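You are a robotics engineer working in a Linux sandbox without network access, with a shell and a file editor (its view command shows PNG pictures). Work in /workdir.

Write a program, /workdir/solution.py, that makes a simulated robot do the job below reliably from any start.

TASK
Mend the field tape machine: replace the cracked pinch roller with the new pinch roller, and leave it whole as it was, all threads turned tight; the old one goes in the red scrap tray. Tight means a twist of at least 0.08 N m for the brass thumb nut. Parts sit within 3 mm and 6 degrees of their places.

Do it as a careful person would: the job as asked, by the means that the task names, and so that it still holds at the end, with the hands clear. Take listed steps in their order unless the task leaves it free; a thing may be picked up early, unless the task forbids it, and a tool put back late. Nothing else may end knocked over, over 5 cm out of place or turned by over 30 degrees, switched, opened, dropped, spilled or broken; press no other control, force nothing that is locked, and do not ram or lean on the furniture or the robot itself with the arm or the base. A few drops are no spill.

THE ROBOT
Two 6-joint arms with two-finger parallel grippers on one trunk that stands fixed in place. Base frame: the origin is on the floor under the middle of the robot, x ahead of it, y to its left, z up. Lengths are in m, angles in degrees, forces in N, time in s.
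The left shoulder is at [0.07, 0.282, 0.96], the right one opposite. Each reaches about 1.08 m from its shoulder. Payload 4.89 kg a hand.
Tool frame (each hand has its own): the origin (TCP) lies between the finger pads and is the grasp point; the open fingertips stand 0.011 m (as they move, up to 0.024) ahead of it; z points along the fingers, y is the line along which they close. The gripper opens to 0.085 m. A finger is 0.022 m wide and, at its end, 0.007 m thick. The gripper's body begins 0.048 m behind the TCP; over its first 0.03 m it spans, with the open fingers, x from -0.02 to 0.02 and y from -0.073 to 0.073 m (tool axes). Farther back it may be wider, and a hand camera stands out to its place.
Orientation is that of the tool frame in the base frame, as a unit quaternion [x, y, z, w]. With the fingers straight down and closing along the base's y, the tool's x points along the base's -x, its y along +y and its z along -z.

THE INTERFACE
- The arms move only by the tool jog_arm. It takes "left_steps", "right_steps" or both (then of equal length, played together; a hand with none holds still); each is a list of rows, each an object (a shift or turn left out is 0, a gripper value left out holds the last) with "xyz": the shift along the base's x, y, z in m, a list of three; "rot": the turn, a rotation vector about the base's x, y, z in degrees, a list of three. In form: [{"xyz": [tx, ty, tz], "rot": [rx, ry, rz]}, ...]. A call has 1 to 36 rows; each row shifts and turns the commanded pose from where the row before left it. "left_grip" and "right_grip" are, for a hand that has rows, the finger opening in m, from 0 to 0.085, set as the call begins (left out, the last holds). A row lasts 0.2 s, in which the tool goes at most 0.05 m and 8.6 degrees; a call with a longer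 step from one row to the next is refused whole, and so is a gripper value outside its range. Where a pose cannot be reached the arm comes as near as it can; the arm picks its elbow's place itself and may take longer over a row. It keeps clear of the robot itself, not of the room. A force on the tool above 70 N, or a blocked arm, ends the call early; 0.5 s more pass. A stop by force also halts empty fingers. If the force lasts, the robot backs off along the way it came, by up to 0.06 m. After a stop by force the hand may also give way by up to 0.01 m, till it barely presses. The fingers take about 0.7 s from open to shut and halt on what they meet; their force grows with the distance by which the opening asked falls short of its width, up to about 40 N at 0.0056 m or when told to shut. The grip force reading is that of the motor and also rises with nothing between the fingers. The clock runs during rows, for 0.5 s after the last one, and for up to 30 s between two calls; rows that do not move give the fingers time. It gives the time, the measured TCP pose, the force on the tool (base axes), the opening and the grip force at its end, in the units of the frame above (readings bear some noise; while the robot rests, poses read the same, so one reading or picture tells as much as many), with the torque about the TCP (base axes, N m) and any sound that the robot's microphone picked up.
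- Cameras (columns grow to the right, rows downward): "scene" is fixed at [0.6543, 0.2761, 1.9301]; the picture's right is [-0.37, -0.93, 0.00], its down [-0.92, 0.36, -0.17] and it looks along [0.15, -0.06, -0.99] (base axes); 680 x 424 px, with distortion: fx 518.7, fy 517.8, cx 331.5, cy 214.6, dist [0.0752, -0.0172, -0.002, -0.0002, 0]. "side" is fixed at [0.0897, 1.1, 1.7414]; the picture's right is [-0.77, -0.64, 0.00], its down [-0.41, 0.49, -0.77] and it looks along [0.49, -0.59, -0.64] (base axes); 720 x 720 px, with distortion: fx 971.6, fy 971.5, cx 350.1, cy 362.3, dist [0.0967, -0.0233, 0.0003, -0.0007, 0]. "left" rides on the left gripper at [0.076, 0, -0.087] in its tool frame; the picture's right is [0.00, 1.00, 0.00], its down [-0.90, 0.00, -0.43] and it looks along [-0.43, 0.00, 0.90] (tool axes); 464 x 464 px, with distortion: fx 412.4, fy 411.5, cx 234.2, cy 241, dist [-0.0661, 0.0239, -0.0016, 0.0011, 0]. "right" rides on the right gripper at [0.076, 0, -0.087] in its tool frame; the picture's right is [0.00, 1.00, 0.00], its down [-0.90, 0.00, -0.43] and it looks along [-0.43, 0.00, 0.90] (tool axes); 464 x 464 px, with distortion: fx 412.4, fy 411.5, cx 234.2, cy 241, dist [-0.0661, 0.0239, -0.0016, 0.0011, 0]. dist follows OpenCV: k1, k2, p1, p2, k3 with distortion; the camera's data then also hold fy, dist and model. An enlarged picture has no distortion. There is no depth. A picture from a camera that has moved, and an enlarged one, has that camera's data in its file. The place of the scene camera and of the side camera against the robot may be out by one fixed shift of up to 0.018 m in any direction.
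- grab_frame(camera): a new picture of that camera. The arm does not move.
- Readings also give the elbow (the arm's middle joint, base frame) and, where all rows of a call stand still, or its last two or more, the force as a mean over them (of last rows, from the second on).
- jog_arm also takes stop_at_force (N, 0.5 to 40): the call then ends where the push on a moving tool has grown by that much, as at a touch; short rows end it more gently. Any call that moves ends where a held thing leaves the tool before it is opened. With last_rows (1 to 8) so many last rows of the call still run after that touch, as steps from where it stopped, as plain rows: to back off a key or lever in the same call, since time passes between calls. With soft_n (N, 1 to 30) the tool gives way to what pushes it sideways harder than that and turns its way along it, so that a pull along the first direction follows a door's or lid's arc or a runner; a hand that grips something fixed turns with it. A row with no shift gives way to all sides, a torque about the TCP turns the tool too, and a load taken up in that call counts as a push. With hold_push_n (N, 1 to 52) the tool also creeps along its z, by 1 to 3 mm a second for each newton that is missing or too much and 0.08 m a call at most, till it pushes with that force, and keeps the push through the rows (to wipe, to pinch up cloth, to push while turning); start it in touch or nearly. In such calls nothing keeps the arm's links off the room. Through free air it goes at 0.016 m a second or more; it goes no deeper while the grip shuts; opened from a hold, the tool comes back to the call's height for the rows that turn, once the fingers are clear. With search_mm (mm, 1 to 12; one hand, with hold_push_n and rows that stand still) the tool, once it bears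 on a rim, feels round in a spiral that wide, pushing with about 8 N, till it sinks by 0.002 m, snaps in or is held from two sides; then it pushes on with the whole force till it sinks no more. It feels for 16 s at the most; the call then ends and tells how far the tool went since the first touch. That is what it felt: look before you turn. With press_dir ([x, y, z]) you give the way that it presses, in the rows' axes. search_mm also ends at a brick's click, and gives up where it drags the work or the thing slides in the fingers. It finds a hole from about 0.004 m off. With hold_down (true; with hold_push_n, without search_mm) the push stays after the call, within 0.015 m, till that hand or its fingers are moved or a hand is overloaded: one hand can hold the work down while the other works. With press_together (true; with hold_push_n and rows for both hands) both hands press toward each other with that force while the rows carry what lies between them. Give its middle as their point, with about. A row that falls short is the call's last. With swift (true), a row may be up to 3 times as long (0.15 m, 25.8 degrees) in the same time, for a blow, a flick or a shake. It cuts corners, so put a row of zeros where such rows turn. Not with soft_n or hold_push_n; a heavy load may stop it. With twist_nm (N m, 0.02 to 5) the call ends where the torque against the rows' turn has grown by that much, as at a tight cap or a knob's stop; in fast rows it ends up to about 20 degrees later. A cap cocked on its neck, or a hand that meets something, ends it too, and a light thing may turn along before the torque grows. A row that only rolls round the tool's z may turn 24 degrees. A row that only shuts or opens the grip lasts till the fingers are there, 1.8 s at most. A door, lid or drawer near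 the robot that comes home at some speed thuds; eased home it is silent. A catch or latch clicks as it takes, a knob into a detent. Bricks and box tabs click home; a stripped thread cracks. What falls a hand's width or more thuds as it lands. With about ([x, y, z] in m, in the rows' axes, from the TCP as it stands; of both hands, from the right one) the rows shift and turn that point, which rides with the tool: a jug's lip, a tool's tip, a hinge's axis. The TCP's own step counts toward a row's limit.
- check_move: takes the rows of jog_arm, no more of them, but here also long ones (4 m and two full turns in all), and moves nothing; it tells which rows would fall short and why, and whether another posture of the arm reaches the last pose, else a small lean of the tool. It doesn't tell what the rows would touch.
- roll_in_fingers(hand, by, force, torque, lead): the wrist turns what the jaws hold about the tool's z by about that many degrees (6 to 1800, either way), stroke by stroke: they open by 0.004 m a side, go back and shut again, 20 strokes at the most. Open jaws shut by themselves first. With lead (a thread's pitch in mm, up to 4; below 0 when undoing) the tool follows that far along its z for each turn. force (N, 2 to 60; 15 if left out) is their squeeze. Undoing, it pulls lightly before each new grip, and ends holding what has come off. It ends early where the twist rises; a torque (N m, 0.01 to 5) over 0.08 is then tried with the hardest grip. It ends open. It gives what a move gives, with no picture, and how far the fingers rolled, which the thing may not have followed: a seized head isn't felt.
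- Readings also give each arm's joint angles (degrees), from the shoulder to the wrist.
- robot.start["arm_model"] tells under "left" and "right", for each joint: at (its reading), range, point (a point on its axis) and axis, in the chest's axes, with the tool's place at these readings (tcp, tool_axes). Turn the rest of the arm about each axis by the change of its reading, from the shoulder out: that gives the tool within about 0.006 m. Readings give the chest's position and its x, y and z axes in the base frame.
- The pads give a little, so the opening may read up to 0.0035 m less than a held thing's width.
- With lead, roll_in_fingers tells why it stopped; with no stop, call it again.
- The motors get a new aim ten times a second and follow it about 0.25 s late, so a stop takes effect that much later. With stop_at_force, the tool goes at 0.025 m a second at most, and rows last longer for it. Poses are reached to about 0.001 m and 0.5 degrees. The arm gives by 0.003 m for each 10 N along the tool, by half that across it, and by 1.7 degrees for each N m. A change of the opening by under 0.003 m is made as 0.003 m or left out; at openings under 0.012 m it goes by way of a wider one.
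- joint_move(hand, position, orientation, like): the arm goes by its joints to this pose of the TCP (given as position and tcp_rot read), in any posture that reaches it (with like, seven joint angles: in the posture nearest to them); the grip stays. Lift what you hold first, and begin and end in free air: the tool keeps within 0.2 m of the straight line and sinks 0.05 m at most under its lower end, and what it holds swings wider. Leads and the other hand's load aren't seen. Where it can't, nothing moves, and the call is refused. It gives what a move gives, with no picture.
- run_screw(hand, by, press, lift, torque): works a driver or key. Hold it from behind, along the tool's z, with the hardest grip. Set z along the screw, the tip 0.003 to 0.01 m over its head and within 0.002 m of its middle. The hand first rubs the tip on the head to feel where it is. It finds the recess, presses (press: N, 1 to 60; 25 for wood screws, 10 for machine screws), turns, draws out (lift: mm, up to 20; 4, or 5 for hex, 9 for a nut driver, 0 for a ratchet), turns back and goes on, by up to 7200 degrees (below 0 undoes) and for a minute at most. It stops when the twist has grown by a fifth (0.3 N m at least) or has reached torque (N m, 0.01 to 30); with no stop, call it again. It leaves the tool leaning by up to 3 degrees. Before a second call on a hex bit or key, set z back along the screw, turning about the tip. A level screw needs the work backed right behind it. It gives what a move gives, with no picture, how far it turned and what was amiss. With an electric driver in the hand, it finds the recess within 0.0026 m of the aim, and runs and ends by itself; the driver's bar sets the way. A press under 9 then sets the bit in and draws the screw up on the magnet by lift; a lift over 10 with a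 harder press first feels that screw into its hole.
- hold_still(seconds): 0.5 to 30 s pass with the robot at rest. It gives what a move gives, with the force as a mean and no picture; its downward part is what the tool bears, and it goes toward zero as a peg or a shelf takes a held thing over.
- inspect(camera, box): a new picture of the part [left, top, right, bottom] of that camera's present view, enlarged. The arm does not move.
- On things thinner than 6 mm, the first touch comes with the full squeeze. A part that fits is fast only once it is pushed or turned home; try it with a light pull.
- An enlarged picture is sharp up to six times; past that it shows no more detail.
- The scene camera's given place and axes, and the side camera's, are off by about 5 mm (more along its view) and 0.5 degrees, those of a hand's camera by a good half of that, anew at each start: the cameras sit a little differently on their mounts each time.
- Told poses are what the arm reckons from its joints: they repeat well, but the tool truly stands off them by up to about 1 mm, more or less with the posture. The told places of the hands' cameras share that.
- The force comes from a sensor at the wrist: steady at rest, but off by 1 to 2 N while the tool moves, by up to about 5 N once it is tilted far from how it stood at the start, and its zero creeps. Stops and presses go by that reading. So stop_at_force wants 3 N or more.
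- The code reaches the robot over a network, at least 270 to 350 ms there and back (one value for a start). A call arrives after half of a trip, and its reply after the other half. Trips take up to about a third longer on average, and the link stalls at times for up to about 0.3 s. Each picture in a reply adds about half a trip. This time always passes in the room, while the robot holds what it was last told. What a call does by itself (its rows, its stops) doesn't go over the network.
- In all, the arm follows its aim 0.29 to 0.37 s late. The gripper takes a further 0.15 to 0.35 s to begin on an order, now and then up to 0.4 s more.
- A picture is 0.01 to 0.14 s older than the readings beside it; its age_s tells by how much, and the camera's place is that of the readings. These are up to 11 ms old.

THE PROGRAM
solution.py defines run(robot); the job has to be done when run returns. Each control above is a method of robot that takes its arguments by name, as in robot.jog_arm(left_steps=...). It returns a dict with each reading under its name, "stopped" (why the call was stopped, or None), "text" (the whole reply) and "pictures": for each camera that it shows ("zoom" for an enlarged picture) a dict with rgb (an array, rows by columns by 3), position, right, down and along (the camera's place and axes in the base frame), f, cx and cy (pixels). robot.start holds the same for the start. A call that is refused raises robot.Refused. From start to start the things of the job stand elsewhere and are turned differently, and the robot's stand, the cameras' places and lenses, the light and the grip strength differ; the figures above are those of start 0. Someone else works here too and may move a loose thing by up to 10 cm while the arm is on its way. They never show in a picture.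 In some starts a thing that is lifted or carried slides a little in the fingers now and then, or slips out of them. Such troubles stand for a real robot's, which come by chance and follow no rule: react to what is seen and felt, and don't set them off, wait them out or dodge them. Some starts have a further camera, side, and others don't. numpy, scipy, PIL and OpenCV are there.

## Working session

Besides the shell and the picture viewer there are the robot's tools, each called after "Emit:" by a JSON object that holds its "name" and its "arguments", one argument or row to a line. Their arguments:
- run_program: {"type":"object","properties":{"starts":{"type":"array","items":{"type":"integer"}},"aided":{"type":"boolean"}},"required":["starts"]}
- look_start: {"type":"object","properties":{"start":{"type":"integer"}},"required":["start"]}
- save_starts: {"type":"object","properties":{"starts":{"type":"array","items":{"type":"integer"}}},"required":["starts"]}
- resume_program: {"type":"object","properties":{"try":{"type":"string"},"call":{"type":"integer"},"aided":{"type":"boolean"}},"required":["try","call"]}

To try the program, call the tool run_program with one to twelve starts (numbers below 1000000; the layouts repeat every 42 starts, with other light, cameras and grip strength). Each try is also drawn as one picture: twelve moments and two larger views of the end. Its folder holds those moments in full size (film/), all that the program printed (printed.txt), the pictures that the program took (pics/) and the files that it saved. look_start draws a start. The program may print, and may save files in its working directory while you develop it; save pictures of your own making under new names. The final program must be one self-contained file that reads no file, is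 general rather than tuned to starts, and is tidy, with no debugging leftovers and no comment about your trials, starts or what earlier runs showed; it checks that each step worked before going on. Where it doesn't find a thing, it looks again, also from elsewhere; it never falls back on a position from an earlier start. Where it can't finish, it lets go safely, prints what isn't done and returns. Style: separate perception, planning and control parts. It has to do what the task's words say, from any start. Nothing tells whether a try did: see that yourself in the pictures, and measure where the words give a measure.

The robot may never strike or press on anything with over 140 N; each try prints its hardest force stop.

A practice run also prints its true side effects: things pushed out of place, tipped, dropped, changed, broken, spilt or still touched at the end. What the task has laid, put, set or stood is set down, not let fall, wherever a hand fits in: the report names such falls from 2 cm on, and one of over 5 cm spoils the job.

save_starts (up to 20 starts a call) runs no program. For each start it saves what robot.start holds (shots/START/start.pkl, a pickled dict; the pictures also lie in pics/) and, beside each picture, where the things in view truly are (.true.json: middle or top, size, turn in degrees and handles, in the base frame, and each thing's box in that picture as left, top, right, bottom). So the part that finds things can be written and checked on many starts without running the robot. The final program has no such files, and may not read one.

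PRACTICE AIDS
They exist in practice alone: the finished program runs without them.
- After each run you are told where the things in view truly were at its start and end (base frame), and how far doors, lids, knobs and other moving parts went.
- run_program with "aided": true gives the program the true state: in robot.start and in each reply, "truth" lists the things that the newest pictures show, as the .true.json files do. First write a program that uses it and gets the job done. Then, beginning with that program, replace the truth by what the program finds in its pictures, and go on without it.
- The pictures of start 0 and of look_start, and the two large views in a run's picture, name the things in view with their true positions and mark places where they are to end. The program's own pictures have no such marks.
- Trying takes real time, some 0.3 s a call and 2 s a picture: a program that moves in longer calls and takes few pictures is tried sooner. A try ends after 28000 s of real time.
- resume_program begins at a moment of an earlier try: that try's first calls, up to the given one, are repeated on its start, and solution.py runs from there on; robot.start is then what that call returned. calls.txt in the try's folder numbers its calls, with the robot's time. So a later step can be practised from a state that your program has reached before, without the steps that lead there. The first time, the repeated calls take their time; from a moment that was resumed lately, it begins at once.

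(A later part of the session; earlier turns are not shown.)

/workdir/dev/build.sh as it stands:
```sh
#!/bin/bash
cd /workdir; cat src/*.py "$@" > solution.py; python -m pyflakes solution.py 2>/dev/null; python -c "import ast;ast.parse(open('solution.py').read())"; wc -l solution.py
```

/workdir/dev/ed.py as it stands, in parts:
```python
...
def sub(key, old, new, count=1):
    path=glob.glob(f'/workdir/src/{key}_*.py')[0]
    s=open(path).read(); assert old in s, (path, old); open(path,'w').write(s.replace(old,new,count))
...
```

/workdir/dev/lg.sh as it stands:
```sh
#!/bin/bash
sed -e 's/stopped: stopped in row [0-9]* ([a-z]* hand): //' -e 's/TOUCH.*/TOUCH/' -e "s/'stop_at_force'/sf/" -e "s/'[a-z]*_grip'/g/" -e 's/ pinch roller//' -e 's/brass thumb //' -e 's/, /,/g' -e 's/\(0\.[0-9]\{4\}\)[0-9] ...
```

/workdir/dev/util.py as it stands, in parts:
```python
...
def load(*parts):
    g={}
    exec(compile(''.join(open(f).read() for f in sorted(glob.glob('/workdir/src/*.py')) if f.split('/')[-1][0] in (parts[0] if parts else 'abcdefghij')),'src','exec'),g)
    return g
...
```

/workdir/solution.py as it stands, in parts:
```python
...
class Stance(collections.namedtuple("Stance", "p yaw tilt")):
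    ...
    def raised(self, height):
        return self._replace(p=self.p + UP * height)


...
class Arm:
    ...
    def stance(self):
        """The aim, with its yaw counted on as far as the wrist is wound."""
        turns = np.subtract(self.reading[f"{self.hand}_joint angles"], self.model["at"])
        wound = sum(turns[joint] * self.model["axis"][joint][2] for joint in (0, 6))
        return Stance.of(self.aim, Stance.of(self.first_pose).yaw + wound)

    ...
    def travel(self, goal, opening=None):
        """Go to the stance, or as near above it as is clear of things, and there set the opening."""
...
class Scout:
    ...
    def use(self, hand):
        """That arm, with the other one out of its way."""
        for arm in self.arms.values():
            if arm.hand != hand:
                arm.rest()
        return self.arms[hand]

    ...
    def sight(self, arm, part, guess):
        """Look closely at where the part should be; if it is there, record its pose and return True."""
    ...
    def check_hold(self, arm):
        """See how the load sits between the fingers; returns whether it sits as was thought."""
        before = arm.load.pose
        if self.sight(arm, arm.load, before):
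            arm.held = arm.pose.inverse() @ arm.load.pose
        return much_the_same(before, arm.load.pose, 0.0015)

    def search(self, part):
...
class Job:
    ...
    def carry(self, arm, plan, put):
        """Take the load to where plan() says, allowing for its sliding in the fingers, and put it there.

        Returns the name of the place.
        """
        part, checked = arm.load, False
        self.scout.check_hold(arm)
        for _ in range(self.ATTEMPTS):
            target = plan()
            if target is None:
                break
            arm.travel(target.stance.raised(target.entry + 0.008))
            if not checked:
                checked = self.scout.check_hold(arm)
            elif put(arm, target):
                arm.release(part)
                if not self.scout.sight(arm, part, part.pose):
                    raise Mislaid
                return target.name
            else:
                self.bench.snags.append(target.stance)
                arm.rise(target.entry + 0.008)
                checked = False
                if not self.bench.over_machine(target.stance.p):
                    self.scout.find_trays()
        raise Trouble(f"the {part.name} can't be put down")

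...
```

```bash
cd /workdir; cat src/e_plan.py
```

```text
# ======================================================================================
# Planning
# ======================================================================================

class Stance(collections.namedtuple("Stance", "p yaw tilt")):
    """A place of the tool. It points down, is turned by yaw, and tilted about its closing line, tip first."""

    @property
    def pose(self):
        return Pose(self.p, Rotation.from_euler("ZY", [self.yaw, 180 - self.tilt], degrees=True).as_matrix())

    @staticmethod
    def of(pose, near_yaw=0.0):
        yaw = np.degrees(np.arctan2(-pose.R[0, 1], pose.R[1, 1]))
        tilt = np.degrees(np.arctan2(-pose.R[2, 0], -pose.R[2, 2]))
        return Stance(pose.p, near_yaw + wrap(yaw - near_yaw), tilt)

    def raised(self, height):
        return self._replace(p=self.p + UP * height)


# A place to bring a ring to: points that it may stand on, best first, and the hands that may bring it.
Place = collections.namedtuple("Place", "name spots hands max_tilt", defaults=(("left", "right"), 40))
Grasp = collections.namedtuple("Grasp", "hand stance opening")
# The stance in which a held part is in its place, and how far above that it has to be brought first.
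Target = collections.namedtuple("Target", "name stance entry")

HOVER = 0.03
FINGER_ROOM = 0.011
REST = {"left": Stance(np.array([0.55, 0.33, 1.1]), 0, 0), "right": Stance(np.array([0.5, -0.43, 1.1]), 0, 0)}
WORK_MIDDLE, WORK_SPAN = np.array([0.78, 0.15, 0.83]), (0.25, 0.4)

# Places in the machine's frame. A lookout is a hand, a place for it and a yaw.
MACHINE_LOOKOUTS = [("left", (-0.03, 0, 0.17), 0), ("left", (-0.03, 0, 0.16), -60), ("left", (-0.03, 0, 0.16), 60)]
TRAY_LOOKOUTS = [("right", (0, -0.32, 0.14), 0), ("right", (-0.03, -0.3, 0.13), -50),
                 ("right", (-0.03, -0.3, 0.13), 50), ("right", (-0.04, -0.4, 0.17), 0)]
TRAY_AREA = (0.05, -0.33, DESK)
PLATE_SPOTS = [(-0.0145, 0.052, PLATE_TOP), (-0.0145, 0.012, PLATE_TOP)]
COVER_PARKED = Pose.level((0.095, 0.075, REEL_TOP), -90)


def wrap(angle, period=360):
    return (angle + period / 2) % period - period / 2


def fingertip(opening):
    """How far the fingertips stand ahead of the TCP."""
    return np.sqrt(0.0575 ** 2 - (opening / 2 - 0.0055) ** 2) - 0.033


@functools.lru_cache(maxsize=64)
def hand_points(opening):
    """Points on the outside of the fingers, the gripper's body and its camera, in the tool's frame."""
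    points = []
    for back, thick, wide in ((0, 0.008, 0.011), (0.008, 0.010, 0.011), (0.016, 0.013, 0.011),
                              (0.028, 0.018, 0.011), (0.040, 0.026, 0.014), (0.057, 0.032, 0.020)):
        points += [(x, side * (opening / 2 + y), fingertip(opening) - back) for side in (1, -1)
                   for x in np.linspace(-wide, wide, 5) for y in (0, thick / 2, thick)]
    for z, wide in ((-0.045, 0.02), (-0.078, 0.04), (-0.13, 0.045), (-0.2, 0.045)):
        points += itertools.product((-wide, 0, wide), np.linspace(-0.07, 0.07, 7), (z,))
    points += itertools.product((0.055, 0.078, 0.1), (-0.024, 0, 0.024), (-0.072, -0.11))
    return np.array(points)


class Reach:
    """Which stances an arm can take without straightening its elbow or running out of wrist."""

    def __init__(self, model, chest):
        points, axes = np.array(model["point"]), np.array(model["axis"])
        self.base = points[0] + chest
        self.offset = (points[6] - points[0]) @ axes[1]
        links = np.array([points[3] - points[1], points[4] - points[3]])
        self.length = np.linalg.norm(np.cross(links, axes[1]), axis=1).sum()
        wrist = points[5] + axes[5] * ((points[6] - points[5]) @ axes[5])
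        self.wrist_link = np.linalg.norm(wrist - points[5])
        self.hand_link = np.linalg.norm(np.array(model["tcp"]) - wrist)

    def stretch(self, stance):
        """The share of the arm's length that the stance takes up."""
        along = stance.pose.R[:, 2]
        wrist = stance.p - self.hand_link * along - self.base
        heading = np.arctan2(wrist[1], wrist[0]) - np.arcsin(self.offset / np.hypot(*wrist[:2]))
        if abs(stance.yaw - np.degrees(heading)) > 160:
            return np.inf
        across = np.array([-np.sin(heading), np.cos(heading), 0])
        outward = np.cross(along, across)
        forearm_end = wrist - self.wrist_link * outward / np.linalg.norm(outward)
        return np.linalg.norm(np.cross(forearm_end, across)) / self.length

    def allows(self, stance, rise=0.0):
        return self.stretch(stance.raised(rise)) < 0.984

    def drawn_in(self, stance, back):
        """The stance, shifted toward the shoulder."""
        inward = np.append((self.base - stance.p)[:2], 0)
        return stance._replace(p=stance.p + back * inward / np.linalg.norm(inward))


class Solids:
    """Upright prisms with rounded rectangles for footprints: (pose, half x, half y, rounding, top)."""

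    def __init__(self, prisms):
        self.middles = np.array([prism[0].p[:2] for prism in prisms])
        yaws = np.radians([prism[0].yaw for prism in prisms])
        self.cos, self.sin = np.cos(yaws), np.sin(yaws)
        self.half_x, self.half_y, self.rounding, self.tops = np.array([prism[1:] for prism in prisms]).T

    def beside(self, points):
        """The level distance from each point to each prism, below zero inside it."""
        x, y = points[..., :1] - self.middles[:, 0], points[..., 1:2] - self.middles[:, 1]
        dx, dy = np.abs(x * self.cos + y * self.sin) - self.half_x, np.abs(y * self.cos - x * self.sin) - self.half_y
        return np.hypot(np.maximum(dx, 0), np.maximum(dy, 0)) + np.minimum(np.maximum(dx, dy), 0) - self.rounding

    def height(self, points, margin=0.0):
        return np.where(self.beside(points) < margin, self.tops, 0.0).max(axis=-1)

    def gaps(self, points):
        """The distance from the nearest of the points to each prism."""
        return np.maximum(self.beside(points), points[:, 2:] - self.tops).min(axis=0)


class Bench:
    """What is known of where things are."""

    # Middle, half sizes, rounding and top of the machine's parts and of the desk, in the machine's frame.
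    FIXED = ([((0.409, 0), 0.5, 1.5, 0, DESK), ((0.0635, 0), 0.093, 0.15, 0, 0), ((0.064, 0), 0.03, 0.158, 0, -0.015),
              ((-0.035, 0), 0.007, 0.045, 0, -0.025), ((0, 0), 0.020, 0.072, 0, PLATE_TOP),
              ((-0.0026, -0.051), 0.004, 0.016, 0, 0.007), ((0.008, 0.037), 0.0065, 0.026, 0, 0.019),
              ((0.0139, -0.0356), 0, 0, 0.0025, 0.025)]
             + [(xy, 0, 0, 0.0646, REEL_TOP) for xy in REELS] + [(xy, 0, 0, 0.007, 0.016) for xy in REELS]
             + [(xy, 0, 0, 0.0095, 0.014) for xy in POSTS])
    # The hands keep above the other people's things behind the work and to its left.
    KEEP_OUT = [((0.475, 0), 0.3, 1.5, 0, -0.02), ((0.2, 0.68), 0.27, 0.5, 0, 0.195)]

    def __init__(self):
        self.machine = None
        self.spindle = None
        self.cover = Cover()
        self.nut, self.collar, self.old, self.new = self.rings = make_rings()
        self.spare, self.scrap = self.trays = make_trays()
        self.snags = []  # stances that the fingers could not get down to

    def place_machine(self, pose):
        self.machine = self.cover.pose = pose
        self.place_spindle(pose.at(SPINDLE)[:2])

    def place_spindle(self, xy):
        self.spindle = np.append(xy, self.machine.p[2])
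        for ring in (self.nut, self.collar, self.old):
            ring.pose = self.seated(ring)

    def solids(self, without=None, spindle=True, keep_out=True):
        rows = self.FIXED + self.KEEP_OUT * keep_out + [(SPINDLE[:2], 0, 0, 0.003, SPINDLE_TOP)] * spindle
        prisms = [(self.machine @ Pose((*xy, 0)), *size, self.machine.p[2] + top) for xy, *size, top in rows]
        for tray in self.trays:
            if tray.pose is not None:
                (x, y), wall, base = tray.half, tray.wall / 2, tray.pose.p[2]
                prisms.append((tray.pose, x, y, 0, base + tray.floor))
                for side in (1, -1):
                    prisms.append((tray.pose @ Pose((side * (x - wall), 0, 0)), wall, y, 0, base + tray.rim))
                    prisms.append((tray.pose @ Pose((0, side * (y - wall), 0)), x, wall, 0, base + tray.rim))
        if self.cover is not without and self.cover.pose is not None:
            prisms.append((self.cover.pose, *COVER_SIZE[:2] / 2, 0, self.cover.top()))
        for ring in self.rings:
            if ring is not without and ring.pose is not None:
                prisms.append((Pose(ring.pose.p), 0, 0, ring.radius, ring.top()))
        return Solids(prisms)

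    def ground(self, part):
        """A function that gives, for places, the height of what the part might lie on there."""
        return self.solids(part, spindle=False, keep_out=False).height

    def snagged(self, stance):
        return any(distance(snag, stance) < 0.008 and abs(wrap(snag.yaw - stance.yaw, 180)) < 20 for snag in self.snags)

    def over_machine(self, point):
        x, y, _ = self.machine.inverse().at(point)
        return -0.03 < x < 0.16 and abs(y) < 0.15

    def at_spindle(self, pose):
        return np.linalg.norm((pose.p - self.spindle)[:2]) < 0.003 and pose.lean < 20

    def on_spindle(self, ring):
        return self.at_spindle(ring.pose)

    def seated(self, ring):
        return Pose(self.spindle + UP * (ring.seat + ring.height / 2))

    def above_seat(self, ring):
        return ring.pose.p[2] - self.seated(ring).p[2]

    def lift_off(self, part):
        """How far a part has to go straight up before it may go sideways."""
        if part is not self.cover and not self.on_spindle(part):
            return 0.012
        underside = part.pose.at(part.outline())[:, 2].min()
        return max(0.004, self.spindle[2] + SPINDLE_TOP + 0.008 - underside)

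    def has_arrived(self, ring, goal):
        if goal == "spindle":
            return self.on_spindle(ring) and self.above_seat(ring) < ring.free_lift + 0.0015
        if goal == "scrap tray":
            return self.scrap.holds(ring.pose.p)
        return np.linalg.norm(self.machine.at(PLATE_SPOTS) + UP * ring.height / 2 - ring.pose.p, axis=1).min() < 0.005


def crowding(gaps):
    """The cost of coming near to things; infinite where they would be touched."""
    return np.inf if gaps.min() < 0.0008 else 600 * np.maximum(0.005 - gaps, 0).sum()


def grasp_options(bench, reaches, ring):
    """Ways to take a ring across its diameter or, where it stands on edge, by its faces; best first."""
    solids = bench.solids(ring, spindle=not bench.on_spindle(ring))
    lean = ring.pose.lean
    if lean < 8 or bench.on_spindle(ring):
        yaws = bench.machine.yaw + np.arange(-90, 91, 15)
    else:
        yaws = wrap(ring.pose.heading, 180) + np.arange(-180, 181, 90 if lean > 80 else 180)
    underside = ring.pose.p[2] - ring.rest_height(lean)
    options = []
    for yaw, tilt, shallow in itertools.product(yaws, range(-35, 41, 5), (0, 0.002, 0.0045, 0.009)):
        turn = Stance(np.zeros(3), yaw, tilt).pose
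        width = ring.across(turn.inverse() @ ring.pose)
        offset = 0.011 * np.sin(np.radians(tilt))
        low_corner = (0.011 - abs(offset)) * abs(np.sin(np.radians(tilt)))
        tip_z = max(underside + ring.gap + low_corner, ring.pose.p[2] - 0.005) + shallow
        if tip_z > (ring.pose.p[2] - 0.002 if lean > 45 and width == ring.width else ring.top() - 0.0035):
            continue
        stance = Stance(np.append(ring.pose.p[:2], tip_z) - turn.at((offset, 0, fingertip(width))), yaw, tilt)
        hands = [hand for hand, reach in reaches.items() if reach.allows(stance, HOVER) and tilt_suits(hand, tilt)]
        for room in (FINGER_ROOM, 0.007) if hands else ():
            points = np.vstack([hand_points(width + room), hand_points(width)[:30]])
            cost = (crowding(solids.gaps(stance.pose.at(points))) + abs(tilt) / 5 + 1000 * shallow
                    + abs(yaw - bench.machine.yaw) / 40 + 500 * (FINGER_ROOM - room) + 30 * bench.snagged(stance))
            if cost < np.inf:
                options += [(cost, Grasp(hand, stance, width + room)) for hand in hands]
    return [grasp for _, grasp in sorted(options, key=lambda option: option[0])]


def tilt_suits(hand, tilt):
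    """Tilted far, the left wrist would come low over the machine."""
    return abs(tilt) <= (30 if hand == "left" else 40)


def level_tilt(held):
    """The tool's tilt at which a ring so held lies flat."""
    return wrap(np.degrees(np.arctan2(held.R[0, 2], held.R[2, 2])), 180)


def plan_setdown(bench, reach, hand, ring, held, place, max_lean):
    """The stance in which a ring so held just stands on the place, or None.

    Up to max_lean it may lean there: let go, it then tips over flat or stays on its edge.
    """
    leans = {tilt: (Stance(np.zeros(3), 0, tilt).pose @ held).lean
             for tilt in (range(-40, 41, 5) if max_lean else [level_tilt(held)])}
    tilts = [tilt for tilt, lean in leans.items() if abs(tilt) <= place.max_tilt and tilt_suits(hand, tilt)
             and lean <= max(max_lean, 20) and not 40 < lean < 80]
    tilts.sort(key=lambda tilt: min(leans[tilt], 90 - leans[tilt]) + abs(tilt) / 20)
    if hand not in place.hands or not tilts:
        return None
    solids = bench.solids(ring, spindle=place.name != "spindle")
    fingers = hand_points(ring.across(held) + FINGER_ROOM)
    points = np.vstack([fingers, held.at(ring.outline())])
    exposed = fingers if place.name == "spindle" else points
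    turns = (0, -30, 30, -60, 60, -90, 90)
    for tilt, turn in itertools.product(tilts, turns if ring.across(held) == ring.width else turns[::-1]):
        turned_tool = Stance(np.zeros(3), bench.machine.yaw + turn, tilt)
        pose = turned_tool.pose
        foot = np.append(pose.at(held.p)[:2], pose.at(points)[:, 2].min())
        for spot in place.spots:
            stance = turned_tool._replace(p=spot - foot)
            placed = pose.at(exposed) + stance.p
            placed[:, 2] = np.maximum(placed[:, 2], spot[2] + 0.004)
            if reach.allows(stance, HOVER) and not bench.snagged(stance) and solids.gaps(placed).min() > 0.003:
                return stance
    return None


def route(bench, reaches, ring, goal):
    """The places to try for a ring, each with the most that the ring may lean there.

    After the goal come places to rest it on and take a new hold; the last is roomy enough to tip it flat.
    """
    plate = Place("plate", bench.machine.at(PLATE_SPOTS), ("left",))
    nearest = sorted(bench.spare.spots(0.027), key=lambda spot: reaches["left"].stretch(Stance(spot, 0, 0)))
    tray = Place("spare tray", nearest[:16])
    if goal == "spindle":
        places = [Place(goal, [bench.spindle + UP * ring.seat], ("left",), 17), plate]
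    elif goal == "scrap tray":
        places = [Place(goal, bench.scrap.pose.at([(x, 0, bench.scrap.floor) for x in (0, -0.02)]), ("right",))]
    else:
        places = [plate]
    return [(place, 0) for place in places] + [(tray, max_lean) for max_lean in (0, 30, 40, 90)]


def plan_pickup(bench, reaches, hands, ring, goal):
    """A grasp by one of the hands from which the ring can go to the goal, or else toward it; or None."""
    usable = {hand: reaches[hand] for hand in hands if hand == "left" or not bench.on_spindle(ring)}
    options = grasp_options(bench, usable, ring)
    for place, max_lean in route(bench, reaches, ring, goal):
        if max_lean and ring.pose.lean < 8:
            break
        tried = set()
        for grasp in options:
            held = grasp.stance.pose.inverse() @ ring.pose
            key = grasp.hand, round(level_tilt(held)), ring.across(held)
            if key not in tried and plan_setdown(bench, reaches[grasp.hand], grasp.hand, ring, held, place, max_lean):
                return grasp
            tried.add(key)
    return None


def plan_carry(bench, reaches, hand, ring, held, goal):
    """The target that a ring so held can go to: the goal, or else a place on the way; None if there is none."""
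    for place, max_lean in route(bench, reaches, ring, goal):
        stance = plan_setdown(bench, reaches[hand], hand, ring, held, place, max_lean)
        if stance is not None:
            return Target(place.name, stance, SPINDLE_TOP - ring.seat if place.name == "spindle" else 0.0)
    return None


def plan_turning(bench):
    """The upright grasp of the thumb nut on its spindle."""
    nut = bench.nut
    z = nut.pose.p[2] - nut.height / 2 + nut.gap + fingertip(nut.width)
    return Grasp("left", Stance(np.append(bench.spindle[:2], z), bench.machine.yaw, 0), nut.width + FINGER_ROOM)


def plan_cover_grasp(reach, cover):
    """A grasp across the cover's width, at its middle or else where the arm reaches it; None if there is none."""
    for tilt, along in itertools.product((15, 25, 0), (0, -0.02, 0.02, -0.04, 0.04)):
        grip = Stance(np.array([0, along, COVER_SIZE[2] + 0.003]), 90, tilt)
        stance = Stance.of(cover.pose @ grip.pose, 45)
        if reach.allows(stance, HOVER):
            return Grasp("left", stance, cover.width + FINGER_ROOM + cover.play * (cover.pose.lean > 4))
    return None


def plan_cover_setdown(bench, held, goal):
    entry = bench.spindle[2] + SPINDLE_TOP + 0.003 - goal.p[2]
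    return Target("cover", Stance.of(goal @ held.inverse(), 45), entry)


def plan_search(bench, part, last):
    """Lookouts from which to seek a part: around its last pose, if it has one, and then all over the bench."""
    places = [(-0.03, -0.27), (-0.04, -0.09), (-0.04, 0.07), (-0.03, -0.42), (0.06, -0.2), (0.06, 0.0)]
    if last is not None:
        x, y, _ = bench.machine.inverse().at(last.p)
        places.insert(0, (np.clip(x - 0.04, -0.07, 0.02), np.clip(y, -0.45, 0.09)))
    height = 0.19 if part is bench.cover else 0.12
    return [("left", (x, y, height), yaw) if y > -0.19 else ("right", (x, y, height - 0.05), yaw)
            for yaw in (0, -50, 50) for x, y in places]


def plan_lookout(reach, target, yaw):
    """A stance for looking down on the bench from about this place, tilted or drawn back as the reach demands."""
    for back, tilt in itertools.product((0, 0.02, 0.04), (0, 5, 10)):
        stance = reach.drawn_in(Stance(target, yaw, tilt), back)
        if reach.allows(stance):
            return stance
    return None


def plan_path(solids, reach, points, start, goal, pace):
    """Stances from start to goal: drawn in as the reach demands, and lifted till the tool's points are clear."""
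    turn = np.hypot(goal.yaw - start.yaw, goal.tilt - start.tilt)
    count = int(max(1, np.ceil(distance(start, goal) / 0.01), np.ceil(turn / 4)))
    line_up = [between(start, goal, share) for share in np.linspace(0, 1, count + 1)]
    for index, stance in enumerate(line_up[1:-1], 1):
        choices = (reach.drawn_in(stance, back) for back in np.arange(0, 0.1, 0.003))
        line_up[index] = next((choice for choice in choices if reach.stretch(choice) < 0.99), stance)
    lifts = []
    for stance in line_up:
        placed = stance.pose.at(points)
        lifts.append(max(0.0, (solids.height(placed, 0.01) + 0.009 - placed[:, 2]).max()))
    steps = np.arange(count + 1)
    lifts = (np.array(lifts) - 0.012 * np.maximum(np.abs(steps[:, None] - steps) - 1, 0)).max(axis=1)
    path = [stance.raised(lift) for stance, lift in zip(line_up, lifts)]
    return paced([start] + path[:1], min(pace, 0.008)) + path[:1] + paced(path, pace)


def between(start, goal, share):
    return Stance(*(a + (b - a) * share for a, b in zip(start, goal)))


def paced(path, pace):
    """The path cut into rows that shift by pace, or turn by 7.5 degrees, at the most."""
    costs = [max(np.linalg.norm(b.p - a.p) / pace, np.hypot(b.yaw - a.yaw, b.tilt - a.tilt) / 7.5, 1e-6)
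             for a, b in zip(path, path[1:])]
    clock = np.concatenate([[0], np.cumsum(costs)])
    marks = np.interp(np.linspace(0, clock[-1], int(np.ceil(clock[-1])) + 1)[1:], clock, np.arange(len(path)))
    legs = np.minimum(marks.astype(int), len(path) - 2)
    return [between(path[leg], path[leg + 1], mark - leg) for leg, mark in zip(legs, marks)]
```

```bash
cd /workdir; cat src/c_edges.py src/d_recognise.py
```

```text
# ======================================================================================
# Perception: edge models matched to pictures
# ======================================================================================

class Mount:
    """Where a camera sits on what carries it; calibration corrects it."""

    def __init__(self, picture, carrier=Pose()):
        axes = np.column_stack([picture["right"], picture["down"], picture["along"]])
        self.pose = carrier.inverse() @ Pose(picture["position"], Rotation.from_matrix(axes).as_matrix())


class View:
    """A picture, freed of distortion, and the place from which it was taken."""

    def __init__(self, picture, mount, carrier=Pose()):
        self.mount, self.carrier = mount, carrier
        self.focal = np.array([picture["f"], picture.get("fy", picture["f"])], float)
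        self.centre = np.array([picture["cx"], picture["cy"]], float)
        self.rgb = np.asarray(picture["rgb"], np.float32)
        if picture.get("dist") is not None:
            matrix = np.array([[self.focal[0], 0, self.centre[0]], [0, self.focal[1], self.centre[1]], [0, 0, 1]])
            maps = cv2.initUndistortRectifyMap(matrix, np.array(picture["dist"], float), None, matrix,
                                               self.rgb.shape[1::-1], cv2.CV_32FC1)
            self.rgb = cv2.remap(self.rgb, *maps, cv2.INTER_CUBIC, borderMode=cv2.BORDER_REPLICATE)
        self.tone = np.log(np.maximum(self.rgb, 0) + 25)
        self._fields = {}

    @property
    def camera(self):
        return self.carrier @ self.mount.pose

    def project(self, points, camera=None):
        local = (camera or self.camera).inverse().at(points)
        return local[..., :2] / np.maximum(local[..., 2:], 1e-3) * self.focal + self.centre

    def shows(self, points, margin=3):
        uv = self.project(points)
        return np.all((uv > margin) & (uv < np.array(self.rgb.shape[1::-1]) - 1 - margin), axis=-1)

    def pixel_size(self, point):
        return np.linalg.norm(point - self.camera.p) / self.focal[0]

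    def edge_field(self, blur):
        """Per pixel, how surely an edge runs there, as a vector at twice the angle of its normal."""
        blur = max(0.7, round(blur * 2) / 2)
        if blur not in self._fields:
            smooth = cv2.GaussianBlur(self.tone, (0, 0), blur)
            gx, gy = (cv2.Sobel(smooth, cv2.CV_32F, i, 1 - i) for i in (1, 0))
            xx, yy, xy = (gx * gx).sum(2), (gy * gy).sum(2), (gx * gy).sum(2)
            floor = 4 * np.median(xx + yy) + 1e-4
            self._fields[blur] = np.dstack([xx - yy, 2 * xy]) / (xx + yy + floor)[..., None]
        return self._fields[blur]

    def trace(self, shape, pose):
        """The shape's visible edge points in its own frame, their pixels, and their normals in the picture."""
        edges = shape(pose.inverse().at(self.camera.p))
        uv = self.project(pose.at(edges[:, :3]))
        along = self.project(pose.at(edges[:, :3] + 1e-4 * edges[:, 3:])) - uv
        along /= np.linalg.norm(along, axis=1, keepdims=True) + 1e-9
        return edges[:, :3], uv, along[:, ::-1] * [1, -1]


def sample(image, uv):
    uv = np.ascontiguousarray(uv, np.float32)
    return cv2.remap(image, uv, None, cv2.INTER_LINEAR, borderMode=cv2.BORDER_CONSTANT)


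def side_shares(uv, normals, sides):
    """How much each edge point counts toward each of so many sides of an outline."""
    if sides == 1:
        return np.full((len(uv), 1), 1 / len(uv))
    outward = normals * np.sign(((uv - uv.mean(axis=0)) * normals).sum(axis=1, keepdims=True))
    shares = np.maximum(outward @ arc((0, 0, 0), 1, sides)[:, :2].T, 0) ** 6 + 1e-6
    return shares / shares.sum(axis=0)


def agreement(view, shape, pose, shifts, grain, sides=1):
    """How well the picture's edges follow the shape (-1 to 1) on the worst of its sides, for each shift of the pose."""
    points, uv, normals = view.trace(shape, pose)
    wanted = np.column_stack([normals[:, 0] ** 2 - normals[:, 1] ** 2, 2 * normals.prod(1)])
    wanted = (wanted[..., None] * side_shares(uv, normals, sides)[:, None]).reshape(-1, sides).astype(np.float32)
    field = view.edge_field(0.5 * grain / view.pixel_size(pose.p))
    camera = view.camera
    local = camera.inverse().at(pose.at(points)).astype(np.float32)
    focal, centre = view.focal.astype(np.float32), view.centre.astype(np.float32)
    scores = []
    for start in range(0, len(shifts), 4000):
        moved = local + (shifts[start:start + 4000] @ camera.R).astype(np.float32)[:, None]
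        uv = moved[..., :2] / np.maximum(moved[..., 2:], 1e-3) * focal + centre
        scores.append((sample(field, uv).reshape(len(uv), -1) @ wanted).min(axis=1))
    return np.concatenate(scores)


def lattice(span, step):
    """Level shifts that cover +-span (one figure, or one each for x and y)."""
    xs, ys = (np.arange(-round(s / step), round(s / step) + 1) * step for s in np.broadcast_to(span, 2))
    return np.array([(x, y, 0.0) for x in xs for y in ys])


def vote(views, shape, poses, shifts, grain, sides=1):
    """The best of all these poses under all these shifts, as (score, pose)."""
    best = (-1.0, poses[0])
    for pose in poses:
        scores = np.mean([agreement(view, shape, pose, shifts, grain, sides) for view in views], axis=0)
        if scores.max() > best[0]:
            best = (float(scores.max()), pose.shifted(shifts[scores.argmax()]))
    return best


def turned(pose, yaws):
    return [Pose(pose.p, Pose.level((0, 0, 0), yaw).R @ pose.R) for yaw in yaws]


def nearest_edges(view, shape, pose, reach):
    """For the shape's edge points, where the picture's edge truly runs within reach of them."""
    points, uv, normals = view.trace(shape, pose)
    span = max(2.0, reach / view.pixel_size(pose.p))
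    keep = view.shows(pose.at(points), span + 4)
    points, uv, normals = points[keep], uv[keep], normals[keep]
    if not len(points):
        return points, uv, normals, np.zeros(0)
    offsets = np.arange(-np.ceil(span) - 1.5, np.ceil(span) + 1.6, 0.5)
    across = uv[:, None] + offsets[:, None] * normals[:, None]
    tangents = (normals[:, ::-1] * [1, -1])[:, None]
    profile = np.mean([sample(view.rgb, across + k * tangents) for k in range(-2, 3)], axis=0)
    profile = cv2.GaussianBlur(profile, (9, 1), 1.4, borderType=cv2.BORDER_REPLICATE)
    slope, offsets = np.linalg.norm(profile[:, 2:] - profile[:, :-2], axis=2), offsets[1:-1]
    middle = slope[:, 1:-1]
    peaks = (middle >= slope[:, :-2]) & (middle > slope[:, 2:])
    index = np.argmax(peaks * np.sqrt(middle) * np.exp(-(offsets[1:-1] / span) ** 2), axis=1) + 1
    before, top, after = (slope[np.arange(len(slope)), index + k] for k in (-1, 0, 1))
    found = offsets[index] + 0.25 * np.clip((after - before) / (2 * top - before - after + 1e-6), -1, 1)
    weights = peaks.any(1) * top ** 2 / (top ** 2 + 25)
    return points, uv + found[:, None] * normals, normals, weights


def fit(views, shape, pose, slack, reaches, mount_slack=(0,) * 6):
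    """The pose that lays the shape's edges on those of the pictures.

    slack says how far the pose may be out in each of its own six directions. With mount_slack the
    camera's mount is corrected too, in the axes of the hand that took all the pictures.
    """
    mount, mount_before = views[0].mount, views[0].mount.pose
    scale = np.concatenate([slack, mount_slack]).astype(float)
    free = np.flatnonzero(scale)
    state = np.zeros(12)

    def unpack(values):
        step = values * scale
        turn = Rotation.from_rotvec(step[9:], degrees=True).as_matrix()
        return pose.nudged(step[:6]), Pose(mount_before.p + step[6:9], turn @ mount_before.R)

    def misfit(values, matches):
        placed, mount.pose = unpack(values)
        return np.concatenate([((view.project(placed.at(points)) - uv) * normals).sum(1)
                               for view, (points, uv, normals, _) in zip(views, matches)])

    for reach in reaches:
        placed, mount.pose = unpack(state)
        matches = [nearest_edges(view, shape, placed, reach) for view in views]
        trust = np.concatenate([m[3] * 60 / max(len(m[3]), 60) for m in matches])
        width = np.concatenate([np.full(len(m[3]), max(0.6, 0.25 * reach / view.pixel_size(placed.p)))
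                                for view, m in zip(views, matches)])
        for _ in range(5):
            error = misfit(state, matches)
            slopes = np.column_stack([(misfit(state + 1e-3 * np.eye(12)[i], matches) - error) / 1e-3 for i in free])
            weights = trust / (1 + (error / width) ** 2)
            normal = slopes.T @ (slopes * weights[:, None]) + np.eye(len(free))
            state[free] -= np.linalg.solve(normal, slopes.T @ (weights * error) + state[free])
    placed, mount.pose = unpack(state)
    return placed


def quality(view, shape, pose, sides=1):
    return float(agreement(view, shape, pose, np.zeros((1, 3)), 2 * view.pixel_size(pose.p), sides)[0])


# ======================================================================================
# Perception: recognising the things of the job
# ======================================================================================

MOUNT_SLACK = (0.003, 0.003, 0.003, 0.3, 0.3, 0.3)
LEVEL_SLACK = (0.005, 0.005, 0, 0, 0, 1.0)
ALL_SIDES = 8
PART_SCORE = 0.4
SIDE_SCORE = 0.3


def spot_machine(view, middle, span):
    """The closed machine in an overview, as (score, pose)."""
    return vote([view], CLOSED_MACHINE, turned(Pose(middle), range(-30, 31, 3)), lattice(span, 0.006), 0.007)


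def match_machine(view, guess):
    """The closed machine in a hand camera's picture, as (score, pose)."""
    poses = [pose.shifted(UP * dz) for pose in turned(guess, range(-4, 5, 2)) for dz in np.arange(-3, 4) * 0.01]
    _, pose = vote([view], CLOSED_MACHINE, poses, lattice(0.054, 0.003), 0.004)
    pose = fit([view], CLOSED_MACHINE, pose, (0.005, 0.005, 0.01, 0, 0, 2), (0.005, 0.003, 0.002, 0.001))
    return quality(view, CLOSED_MACHINE, pose), pose


def match_tray(view, tray, middle):
    """A tray somewhere around the middle in a hand camera's picture, as (score, pose)."""
    _, pose = vote([view], tray.shape, turned(middle, range(-90, 90, 3)), lattice((0.1, 0.16), 0.004), 0.005)
    score, pose = vote([view], tray.shape, turned(pose, np.arange(-3, 3.1, 0.5)), lattice(0.005, 0.001), 0.002)
    return score, fit([view], tray.shape, pose, LEVEL_SLACK, (0.002, 0.0015))


def centre_mount(views, marks):
    """Shift the camera's mount so that one point, marked at several turns of the hand, stays put; returns it."""
    spin = [np.hstack([np.eye(2), -view.carrier.R[:2, :2]]) for view in views]
    solution = np.linalg.lstsq(np.vstack(spin), np.array(marks)[:, :2].ravel(), rcond=None)[0]
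    views[0].mount.pose = views[0].mount.pose.shifted(np.append(solution[2:], 0))
    return solution[:2]


def calibrate(views, shape, pose):
    """Correct the camera's mount from pictures of one thing, of known height, at several turns of the hand.

    Returns the worst picture's score and the thing's pose.
    """
    first, height = views[0], pose.p[2]
    poses = [guess.shifted(UP * dz) for guess in turned(pose, (0, -0.5, 0.5, -1, 1))
             for dz in np.linspace(-0.012, 0.012, 25)]
    _, pose = vote([first], shape, poses, lattice(0.012, 0.001), 0.002)
    correction = UP * (height - pose.p[2])
    first.mount.pose = first.mount.pose.shifted(correction @ first.carrier.R)
    pose = fit([first], shape, pose.shifted(correction), LEVEL_SLACK, (0.0015, 0.001), MOUNT_SLACK)
    marks = []
    for view in views:
        _, seen = vote([view], shape, [pose], lattice(0.014, 0.001), 0.002)
        marks.append(fit([view], shape, seen, LEVEL_SLACK, (0.0015, 0.001)).p)
    pose = Pose(np.append(centre_mount(views, marks), height), pose.R)
    pose = fit(views, shape, pose, LEVEL_SLACK, (0.0015, 0.001, 0.001), MOUNT_SLACK)
    return min(quality(view, shape, pose) for view in views), pose


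def warmth(view, ring, pose):
    """How much more red than blue the ring looks."""
    disc = lattice(0.9 * ring.radius, 0.001)
    disc = disc[np.linalg.norm(disc, axis=1) < 0.9 * ring.radius]
    red, _, blue = sample(view.rgb, view.project(pose.p + disc @ view.camera.R.T)[None])[0].T
    return float(np.median((red - blue) / (red + blue + 10)))


def match_part(view, part, guess, span, grain):
    """A ring or the cover near the guess, however it leans, as (score, pose)."""
    _, straight = vote([view], part.shape, [guess], lattice(span, 0.8 * grain), grain)
    ray = (straight.p - view.camera.p) / np.linalg.norm(straight.p - view.camera.p)
    shifts = np.vstack([lattice(3 * grain, 0.6 * grain) + ray * depth for depth in (-0.003, 0, 0.003)])
    leaning = straight
    for step in (16, 8, 4):
        poses = [leaning.nudged((0, 0, 0, a, b, 0)) for a, b in itertools.product((0, -step, step), repeat=2)]
        _, leaning = vote([view], part.shape, poses, shifts, grain)
    fits = [fit([view], part.shape, pose, (0.003, 0.003, 0.003, 5, 5, 3), np.array([1.2, 0.8, 0.6, 0.5]) * grain)
            for pose in (straight, leaning)]
    scores = [quality(view, part.shape, pose) for pose in fits]
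    best = int(scores[1] > scores[0] + 0.03)
    return scores[best], fits[best]


def attitude(heading, lean):
    return Rotation.from_euler("ZY", [heading, lean], degrees=True).as_matrix()


def match_resting(view, ring, guess, ground):
    """A ring near the guess that lies flat, or stands on edge, on the ground there, as (score, pose)."""
    lean, turns = (0, [0]) if guess.lean < 55 else (90, range(-12, 13, 3))
    ray = guess.p - view.camera.p
    middle = guess.p + ray / ray[2] * (ground(guess.p[None])[0] + ring.rest_height(lean) - guess.p[2])
    poses = turned(Pose(middle, attitude(guess.heading, lean)), turns)
    _, pose = vote([view], ring.shape, poses, lattice(0.008, 0.0006), 0.0008)
    slack = (0, 0.001, 0.001, 2, 0, 0) if lean else (0.001, 0.001, 0, 0, 0, 0)
    pose = fit([view], ring.shape, pose, slack, (0.0008, 0.0005, 0.0004))
    return quality(view, ring.shape, pose), pose


def match_on_spindle(view, ring, foot):
    """A ring on the spindle that stands at foot, at whatever height, as (score, pose)."""
    shape, lifts = ring.threaded_shape, np.arange(-0.001, SPINDLE_TOP - ring.seat, 0.0004)
    shifts = np.vstack([lattice(0.0004, 0.0004) + UP * lift for lift in lifts])
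    _, pose = vote([view], shape, [Pose(foot + UP * (ring.seat + ring.height / 2))], shifts, 0.0006)
    pose = fit([view], shape, pose, (0.0003, 0.0003, 0.001, 2, 2, 0), (0.0006, 0.0004, 0.0004))
    return quality(view, shape, pose), pose


def mark_ring(view, ring, guess):
    """The middle of a level ring that is near the guess, or None."""
    _, pose = vote([view], ring.shape, [guess], lattice(0.005, 0.0005), 0.0007)
    pose = fit([view], ring.shape, pose, (0.002, 0.002, 0.0005, 0, 0, 0), (0.0008, 0.0005, 0.0004))
    return pose.p if quality(view, ring.shape, pose) > PART_SCORE else None


def locate_ring(view, ring, guess, spindle=None, ground=None, sought=False):
    """The pose of a ring that is near the guess, or None.

    It is in the hand unless spindle and ground are given. A ring that is sought has to show on all sides.
    """
    if spindle is not None and np.linalg.norm((guess.p - spindle)[:2]) < 0.004:
        score, pose = match_on_spindle(view, ring, spindle)
    else:
        score, pose = match_part(view, ring, guess, 0.008, 0.0008)
        if ground is not None:
            resting = [match_resting(view, ring, start, ground) for start in (guess, pose)]
            doubt = 0.16 if pose.lean > 80 else 0.06
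            score, pose = max(resting + [(score - doubt, pose)], key=lambda match: match[0])
        if sought and quality(view, ring.shape, pose, ALL_SIDES) < SIDE_SCORE:
            return None
    return pose if score > PART_SCORE else None


def apparent_gap(view, pose, other):
    """How far apart the picture shows two poses."""
    return np.linalg.norm(view.project(other.p) - view.project(pose.p)) * view.pixel_size(pose.p)


def is_another(view, ring, pose, bench):
    """Whether what looks like the ring is another one: one known to lie there, or the roller of the other colour."""
    others = [other.pose for other in bench.rings if other.pose is not None and not bench.at_spindle(pose)]
    if any(apparent_gap(view, pose, other) < 0.016 for other in others):
        return True
    if ring.bush is None or bench.new.warmth is None:
        return False
    return (warmth(view, ring, pose) < bench.new.warmth + 0.1) != (ring is bench.new)


def locate_cover(view, cover, guess, least_side):
    """The pose of the cover near the guess, or None. Its worst side has to score least_side."""
    _, pose = vote([view], cover.shape, turned(guess, range(-8, 9, 2)), lattice(0.02, 0.002), 0.003)
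    score, pose = match_part(view, cover, pose, 0.004, 0.002)
    return pose if score > PART_SCORE and quality(view, cover.shape, pose, ALL_SIDES) > least_side else None


def spot_ring(view, ring, ground, count):
    """The likeliest places of a ring, flat or on edge, as poses; ground(xy) gives the height of what it may lie on."""
    grain, tile = 0.0013, 0.04
    attitudes = [(0, 0)] + [(heading, 90) for heading in range(0, 180, 15)]
    found = []
    for middle in view.camera.p + lattice(0.4, tile):
        points = middle + lattice(tile / 2, grain)
        points[:, 2] = ground(points[:, :2])
        points = points[view.shows(points, 10) & (points[:, 2] > 0)]
        if not len(points):
            continue
        for heading, lean in attitudes:
            middle = np.median(points, axis=0)
            pose = Pose(middle + UP * ring.rest_height(lean), attitude(heading, lean))
            score, pose = vote([view], ring.shape, [pose], points - middle, grain, ALL_SIDES)
            found.append((score, pose))
    return best_apart(view, found, count)


def spot_cover(view, cover, last, deck):
    """The likeliest pose of the upright cover around its last one."""
    found = []
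    for z, shift in itertools.product((REEL_TOP, 0.0, 0.025, DESK), lattice(0.09, 0.09)):
        poses = turned(Pose.level(np.append(last.p[:2], deck + z) + shift, last.yaw), range(-90, 90, 3))
        found.append(vote([view], cover.shape, poses, lattice(0.045, 0.004), 0.005, ALL_SIDES))
    fits = [match_part(view, cover, pose, 0.004, 0.002)[1] for pose in best_apart(view, found, 6)]
    return max(fits, key=lambda pose: quality(view, cover.shape, pose, ALL_SIDES))


def best_apart(view, found, count):
    """Of (score, pose) pairs, so many of the best poses that lie apart in the picture."""
    chosen = []
    for _, pose in sorted(found, key=lambda item: -item[0]):
        if len(chosen) < count and all(apparent_gap(view, pose, other) > 0.012 for other in chosen):
            chosen.append(pose)
    return chosen
```

```bash
cd /workdir; cat dev/ed.py dev/z_debug.py dev/z_drop.py dev/z_edge.py dev/lg2.sh
```

```text
import glob
def sub(key, old, new, count=1):
    path=glob.glob(f'/workdir/src/{key}_*.py')[0]
    s=open(path).read(); assert old in s, (path, old); open(path,'w').write(s.replace(old,new,count))
def between(key, a, b, new):
    path=glob.glob(f'/workdir/src/{key}_*.py')[0]
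    s=open(path).read(); i=s.index(a); j=s.index(b,i) if b else len(s); open(path,'w').write(s[:i]+new+s[j:])


# ---------------------------------------------------------------- development wrapper
import pickle as _pickle, traceback as _tb, time as _time
_log = open("log.txt", "w"); _PICS = []; _T = {}; _S = {"t": 0, "job": None, "carries": 0}
def _say(*a): print("%6.1f" % _S["t"], *a, file=_log, flush=True)
def _mm(v): return np.round(np.asarray(v) * 1000, 1).tolist()
class _Proxy:
    def __init__(s, r): s.r = r; s.start = r.start; s.Refused = r.Refused; s.truth(r.start); s.fmax = 0
    def truth(s, rep):
        _S["seen"] = {t["name"]: t for t in rep.get("truth", [])}; _T.update(_S["seen"])
    def __getattr__(s, name):
        def call(**kw):
            if name == "jog_arm" and _HOOK: 
                rep = _HOOK(s.r, kw)
                if rep is not None: return rep
            rep = getattr(s.r, name)(**kw)
            if "t" in rep: _S["t"] = rep["t"]
            if rep.get("pictures"): s.truth(rep)
            if name in ("jog_arm", "roll_in_fingers"):
                h = kw.get("hand") or ("left" if "left_steps" in kw else "right")
                extra = {k: v for k, v in kw.items() if not k.endswith("steps") and k != "press_dir"}
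                notes = [l[:150] for l in rep["text"].split("\n") if l and not l.startswith(("t:", "left_", "right_", "chest", "left joints", "right joints", "truth"))]
                if extra or notes:
                    _say(" ", h[0], name[:4], extra, rep[h + "_position"], "F", rep[h + "_contact_force"], "op", rep[h + "_opening"], *[n.replace("the force on the tool changed by as much as was asked", "TOUCH")[:110] for n in notes])
            return rep
        return call
_HOOK = None
_look = Arm.look
def _l(self, point=None):
    v = _look(self, point)
    _PICS.append(dict(t=_S["t"], hand=self.hand, rgb=np.clip(v.rgb, 0, 255).astype(np.uint8), f=v.focal, c=v.centre, carrier=(v.carrier.p, v.carrier.R), mount=(v.mount.pose.p, v.mount.pose.R), point=point, truth=_S["seen"], op=self.opening,
                      load=self.load and self.load.name, bench={x.name: None if x.pose is None else (x.pose.p, x.pose.R) for x in self.bench.rings + self.bench.trays + (self.bench.cover,)}, machine=(self.bench.machine.p, self.bench.machine.R), spindle=self.bench.spindle))
    return v
Arm.look = _l
_sight = Scout.sight
def _s(self, arm, part, guess):
    _S["q"] = None; _S.pop("q8", None)
    ok = _sight(self, arm, part, guess); t = _S["seen"].get(part.name)
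    _PICS[-1].update(part=part.name, guess=(guess.p, guess.R), ok=ok)
    out = ["sight", "#%d" % (len(_PICS) - 1), arm.hand[0], part.name, "held" if arm.load else "", "q %.2f/%.2f" % (_S["q"], _S.get("q8", -9)), "OK" if ok else "MISSED", "guess", _mm(self.bench.machine.inverse().at(guess.p))]
    if ok:
        out += ["shift", _mm(part.pose.p - guess.p), "lean %.1f" % part.pose.lean]
        if t: out += ["err", _mm(part.pose.at(UP * 0.0225 * (part is self.bench.cover)) - t["centre"]), "tilt", t["tilt"]]
    elif t: out += ["truly", _mm(self.bench.machine.inverse().at(t["centre"])), t["tilt"]]
    _say(*out); return ok
Scout.sight = _s
def _wrapq(name):
    f = globals()[name]
    def g(*a, **k):
        r = f(*a, **k); _S["q"] = r[0]
        if name in ("match_machine", "match_tray", "calibrate", "spot_machine"): _say(name, "%.2f" % r[0], np.round(r[1].p, 4), "yaw %.1f" % r[1].yaw, _mm(a[0][0].mount.pose.p) if name == "calibrate" else "")
        return r
    globals()[name] = g
for _n in ("match_part", "match_on_spindle", "match_machine", "match_tray", "calibrate", "spot_machine"): _wrapq(_n)
_quality = quality
def quality(view, shape, pose, sides=1):
    q = _quality(view, shape, pose, sides)
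    if sides > 1: _S["q8"] = q
    return q
def _wrapp(name):
    f = globals()[name]
    def g(*a, **k):
        r = f(*a, **k)
        line = (name, None) if r is None else (name, r[0], "yaw %.0f tilt %.1f" % r.stance[1:])
        if line != _S.get("line"): _say(*line)
        _S["line"] = line; return r
    globals()[name] = g
for _n in ("plan_pickup", "plan_carry"): _wrapp(_n)
_steps = Job.steps
def _st(self):
    _S["job"] = self
    def w(n, f):
        def g(): _say("==", n); f()
        return n, g
    return [w(n, f) for n, f in _pick_steps(self, _steps(self))]
def _pick_steps(job, steps): return steps
Job.steps = _st
_run = run
def run(robot):
    t0 = _time.time()
    try: _run(_Proxy(robot))
    except Exception: print(_tb.format_exc()[-1200:])
    finally:
        _pickle.dump(_PICS, open("pics.pkl", "wb")); print("t", _S["t"], "pictures", len(_PICS), "real %.0f" % (_time.time() - t0))
_DROP = {"rng": None, "done": collections.Counter(), "p": {"head cover": 0.10, "brass thumb nut": 0.13, "roller collar": 0.13, "cracked pinch roller": 0.10, "new pinch roller": 0.15}}
def _HOOK(robot, kw):
    job = _S["job"]
    if _DROP["rng"] is None: _DROP["rng"] = np.random.default_rng(int(1e4 * abs(robot.start["right_position"][0]) + 1e6 * abs(robot.start["left_position"][1])))
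    rng = _DROP["rng"]; h = "left" if "left_steps" in kw else "right"; arm = job.arms[h]; rows = kw[h + "_steps"]
    if arm.load is None or len(kw) > 1 or _DROP["done"][arm.load.name] >= 1: return None
    way = sum(np.linalg.norm(r["xyz"]) for r in rows)
    if way < 0.01 or rng.random() > _DROP["p"][arm.load.name] * (1 + way / 0.1): return None
    _DROP["done"][arm.load.name] += 1
    k = rng.integers(1, max(2, len(rows) - 2))
    robot.jog_arm(**{h + "_steps": rows[:k]})
    robot.jog_arm(**{h + "_steps": [{}], h + "_grip": arm.load.width + 0.006})
    rep = dict(robot.jog_arm(**{h + "_steps": [{}]}))
    _say("DROP", arm.load.name, "at", _mm(job.bench.machine.inverse().at(rep[h + "_position"])))
    rep["stopped"] = "the held thing left the tool"
    return rep
_route = route
def route(bench, reaches, ring, goal):
    r = _route(bench, reaches, ring, goal)
    return [x for x in r if x[0].name == "spare tray"] if goal == "spare tray" else r
_arr = Bench.has_arrived
Bench.has_arrived = lambda s, ring, goal: s.spare.holds(ring.pose.p) if goal == "spare tray" else _arr(s, ring, goal)
def _on_edge(job, ring, rng):
    b = job.bench
    if not b.spare.holds(ring.pose.p): job.move(ring, "spare tray")
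    where = rng.choice(["tray", "reel", "deck", "desk", "plate"])
    hand = "right" if where == "tray" else "left"
    global tilt_suits
    keep = tilt_suits; tilt_suits = lambda h, t: True
    def plan(hands):
        o = [g for g in grasp_options(b, job.reaches, ring) if g.hand == hand]
        return max(o, key=lambda g: g.stance.tilt) if o else None
    got = []
    job.persist(ring, lambda: got.append(job.pick(ring, plan)) or True, "x"); arm = got[0]; tilt_suits = keep
    arm.rise(0.03); t0 = arm.stance.tilt
    spot = {"tray": ring.pose.p - 0.03 * UP, "reel": b.machine.at((0.075, -0.11, REEL_TOP)), "deck": b.machine.at((-0.01, -0.09, 0)), "desk": b.machine.at((-0.085, -0.1, DESK)), "plate": b.machine.at((-0.01, -0.008, PLATE_TOP))}[where]
    for yaw in rng.permutation([-60, -30, 0, 30, 60] if where != "desk" else [90]).tolist() + [90, -90]:
        st = Stance(np.zeros(3), yaw, max(t0 - 76, -38))
        st = st._replace(p=spot + UP * (ring.radius + 0.004) - st.pose.at(arm.held.p))
        if arm.reach.allows(st, 0.02): break
    else:
        _say("unreachable", where); st = arm.stance.raised(-0.03)
    arm.travel(st.raised(0.02)); arm.descend(st.p[2], 4); arm.release(ring)
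    _say("DROP edge", ring.name, where, "yaw", yaw, "t0 %.0f" % t0)
    job.scout.search(ring)
def _pick_steps(job, steps):
    rng = np.random.default_rng(int(1e4 * abs(job.robot.start["right_position"][0]) + 1e6 * abs(job.robot.start["left_position"][1]))); b = job.bench
    e = lambda r: ("edge " + r.name, lambda: _on_edge(job, r, rng))
    return steps[:7] + [e(b.old)] + steps[7:8] + [e(b.new)] + steps[8:9] + [e(b.collar)] + steps[9:10] + [e(b.nut)] + steps[10:]
#!/bin/bash
/workdir/dev/lg.sh $1 400 | grep -v "match_tray\|jog_ {g: 0.0[1-9]" | sed -e 's/guess/g/' -e 's/ lean/ L/' -e 's/ F \[[^]]*\]//' -e 's/stopped in row [0-9]* ([a-z]* hand): //' -e 's/jog_ //' | cut -c1-${2:-135}
```

```bash
cd /workdir; cat > /tmp/e.py <<'EOF'
import sys; sys.path.insert(0,'/workdir/dev')
from ed import *
sub('h', """            arm.travel(target.stance.raised(target.entry + 0.008))
            if not checked:""", """            self.scout.use(arm.hand).travel(target.stance.raised(target.entry + 0.008))
            if not checked:""")
sub('g', '''        """See how the load sits between the fingers; returns whether it sits as was thought."""
        before = arm.load.pose
        if self.sight(arm, arm.load, before):''', '''        """See how the load sits between the fingers; returns whether it sits as was thought.

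        Of a ring that is held on edge the fingers hide too much to tell.
        """
        before = arm.load.pose
        if before.lean < 45 and self.sight(arm, arm.load, before):''')
EOF
python /tmp/e.py; dev/build.sh; awk 'length>120' solution.py | wc -l; for f in src/*.py; do tail -c 30 $f | xxd | tail -1; done
```

```text
1569 solution.py
0
bash: xxd: command not found
bash: xxd: command not found
bash: xxd: command not found
bash: xxd: command not found
bash: xxd: command not found
bash: xxd: command not found
bash: xxd: command not found
bash: xxd: command not found
```

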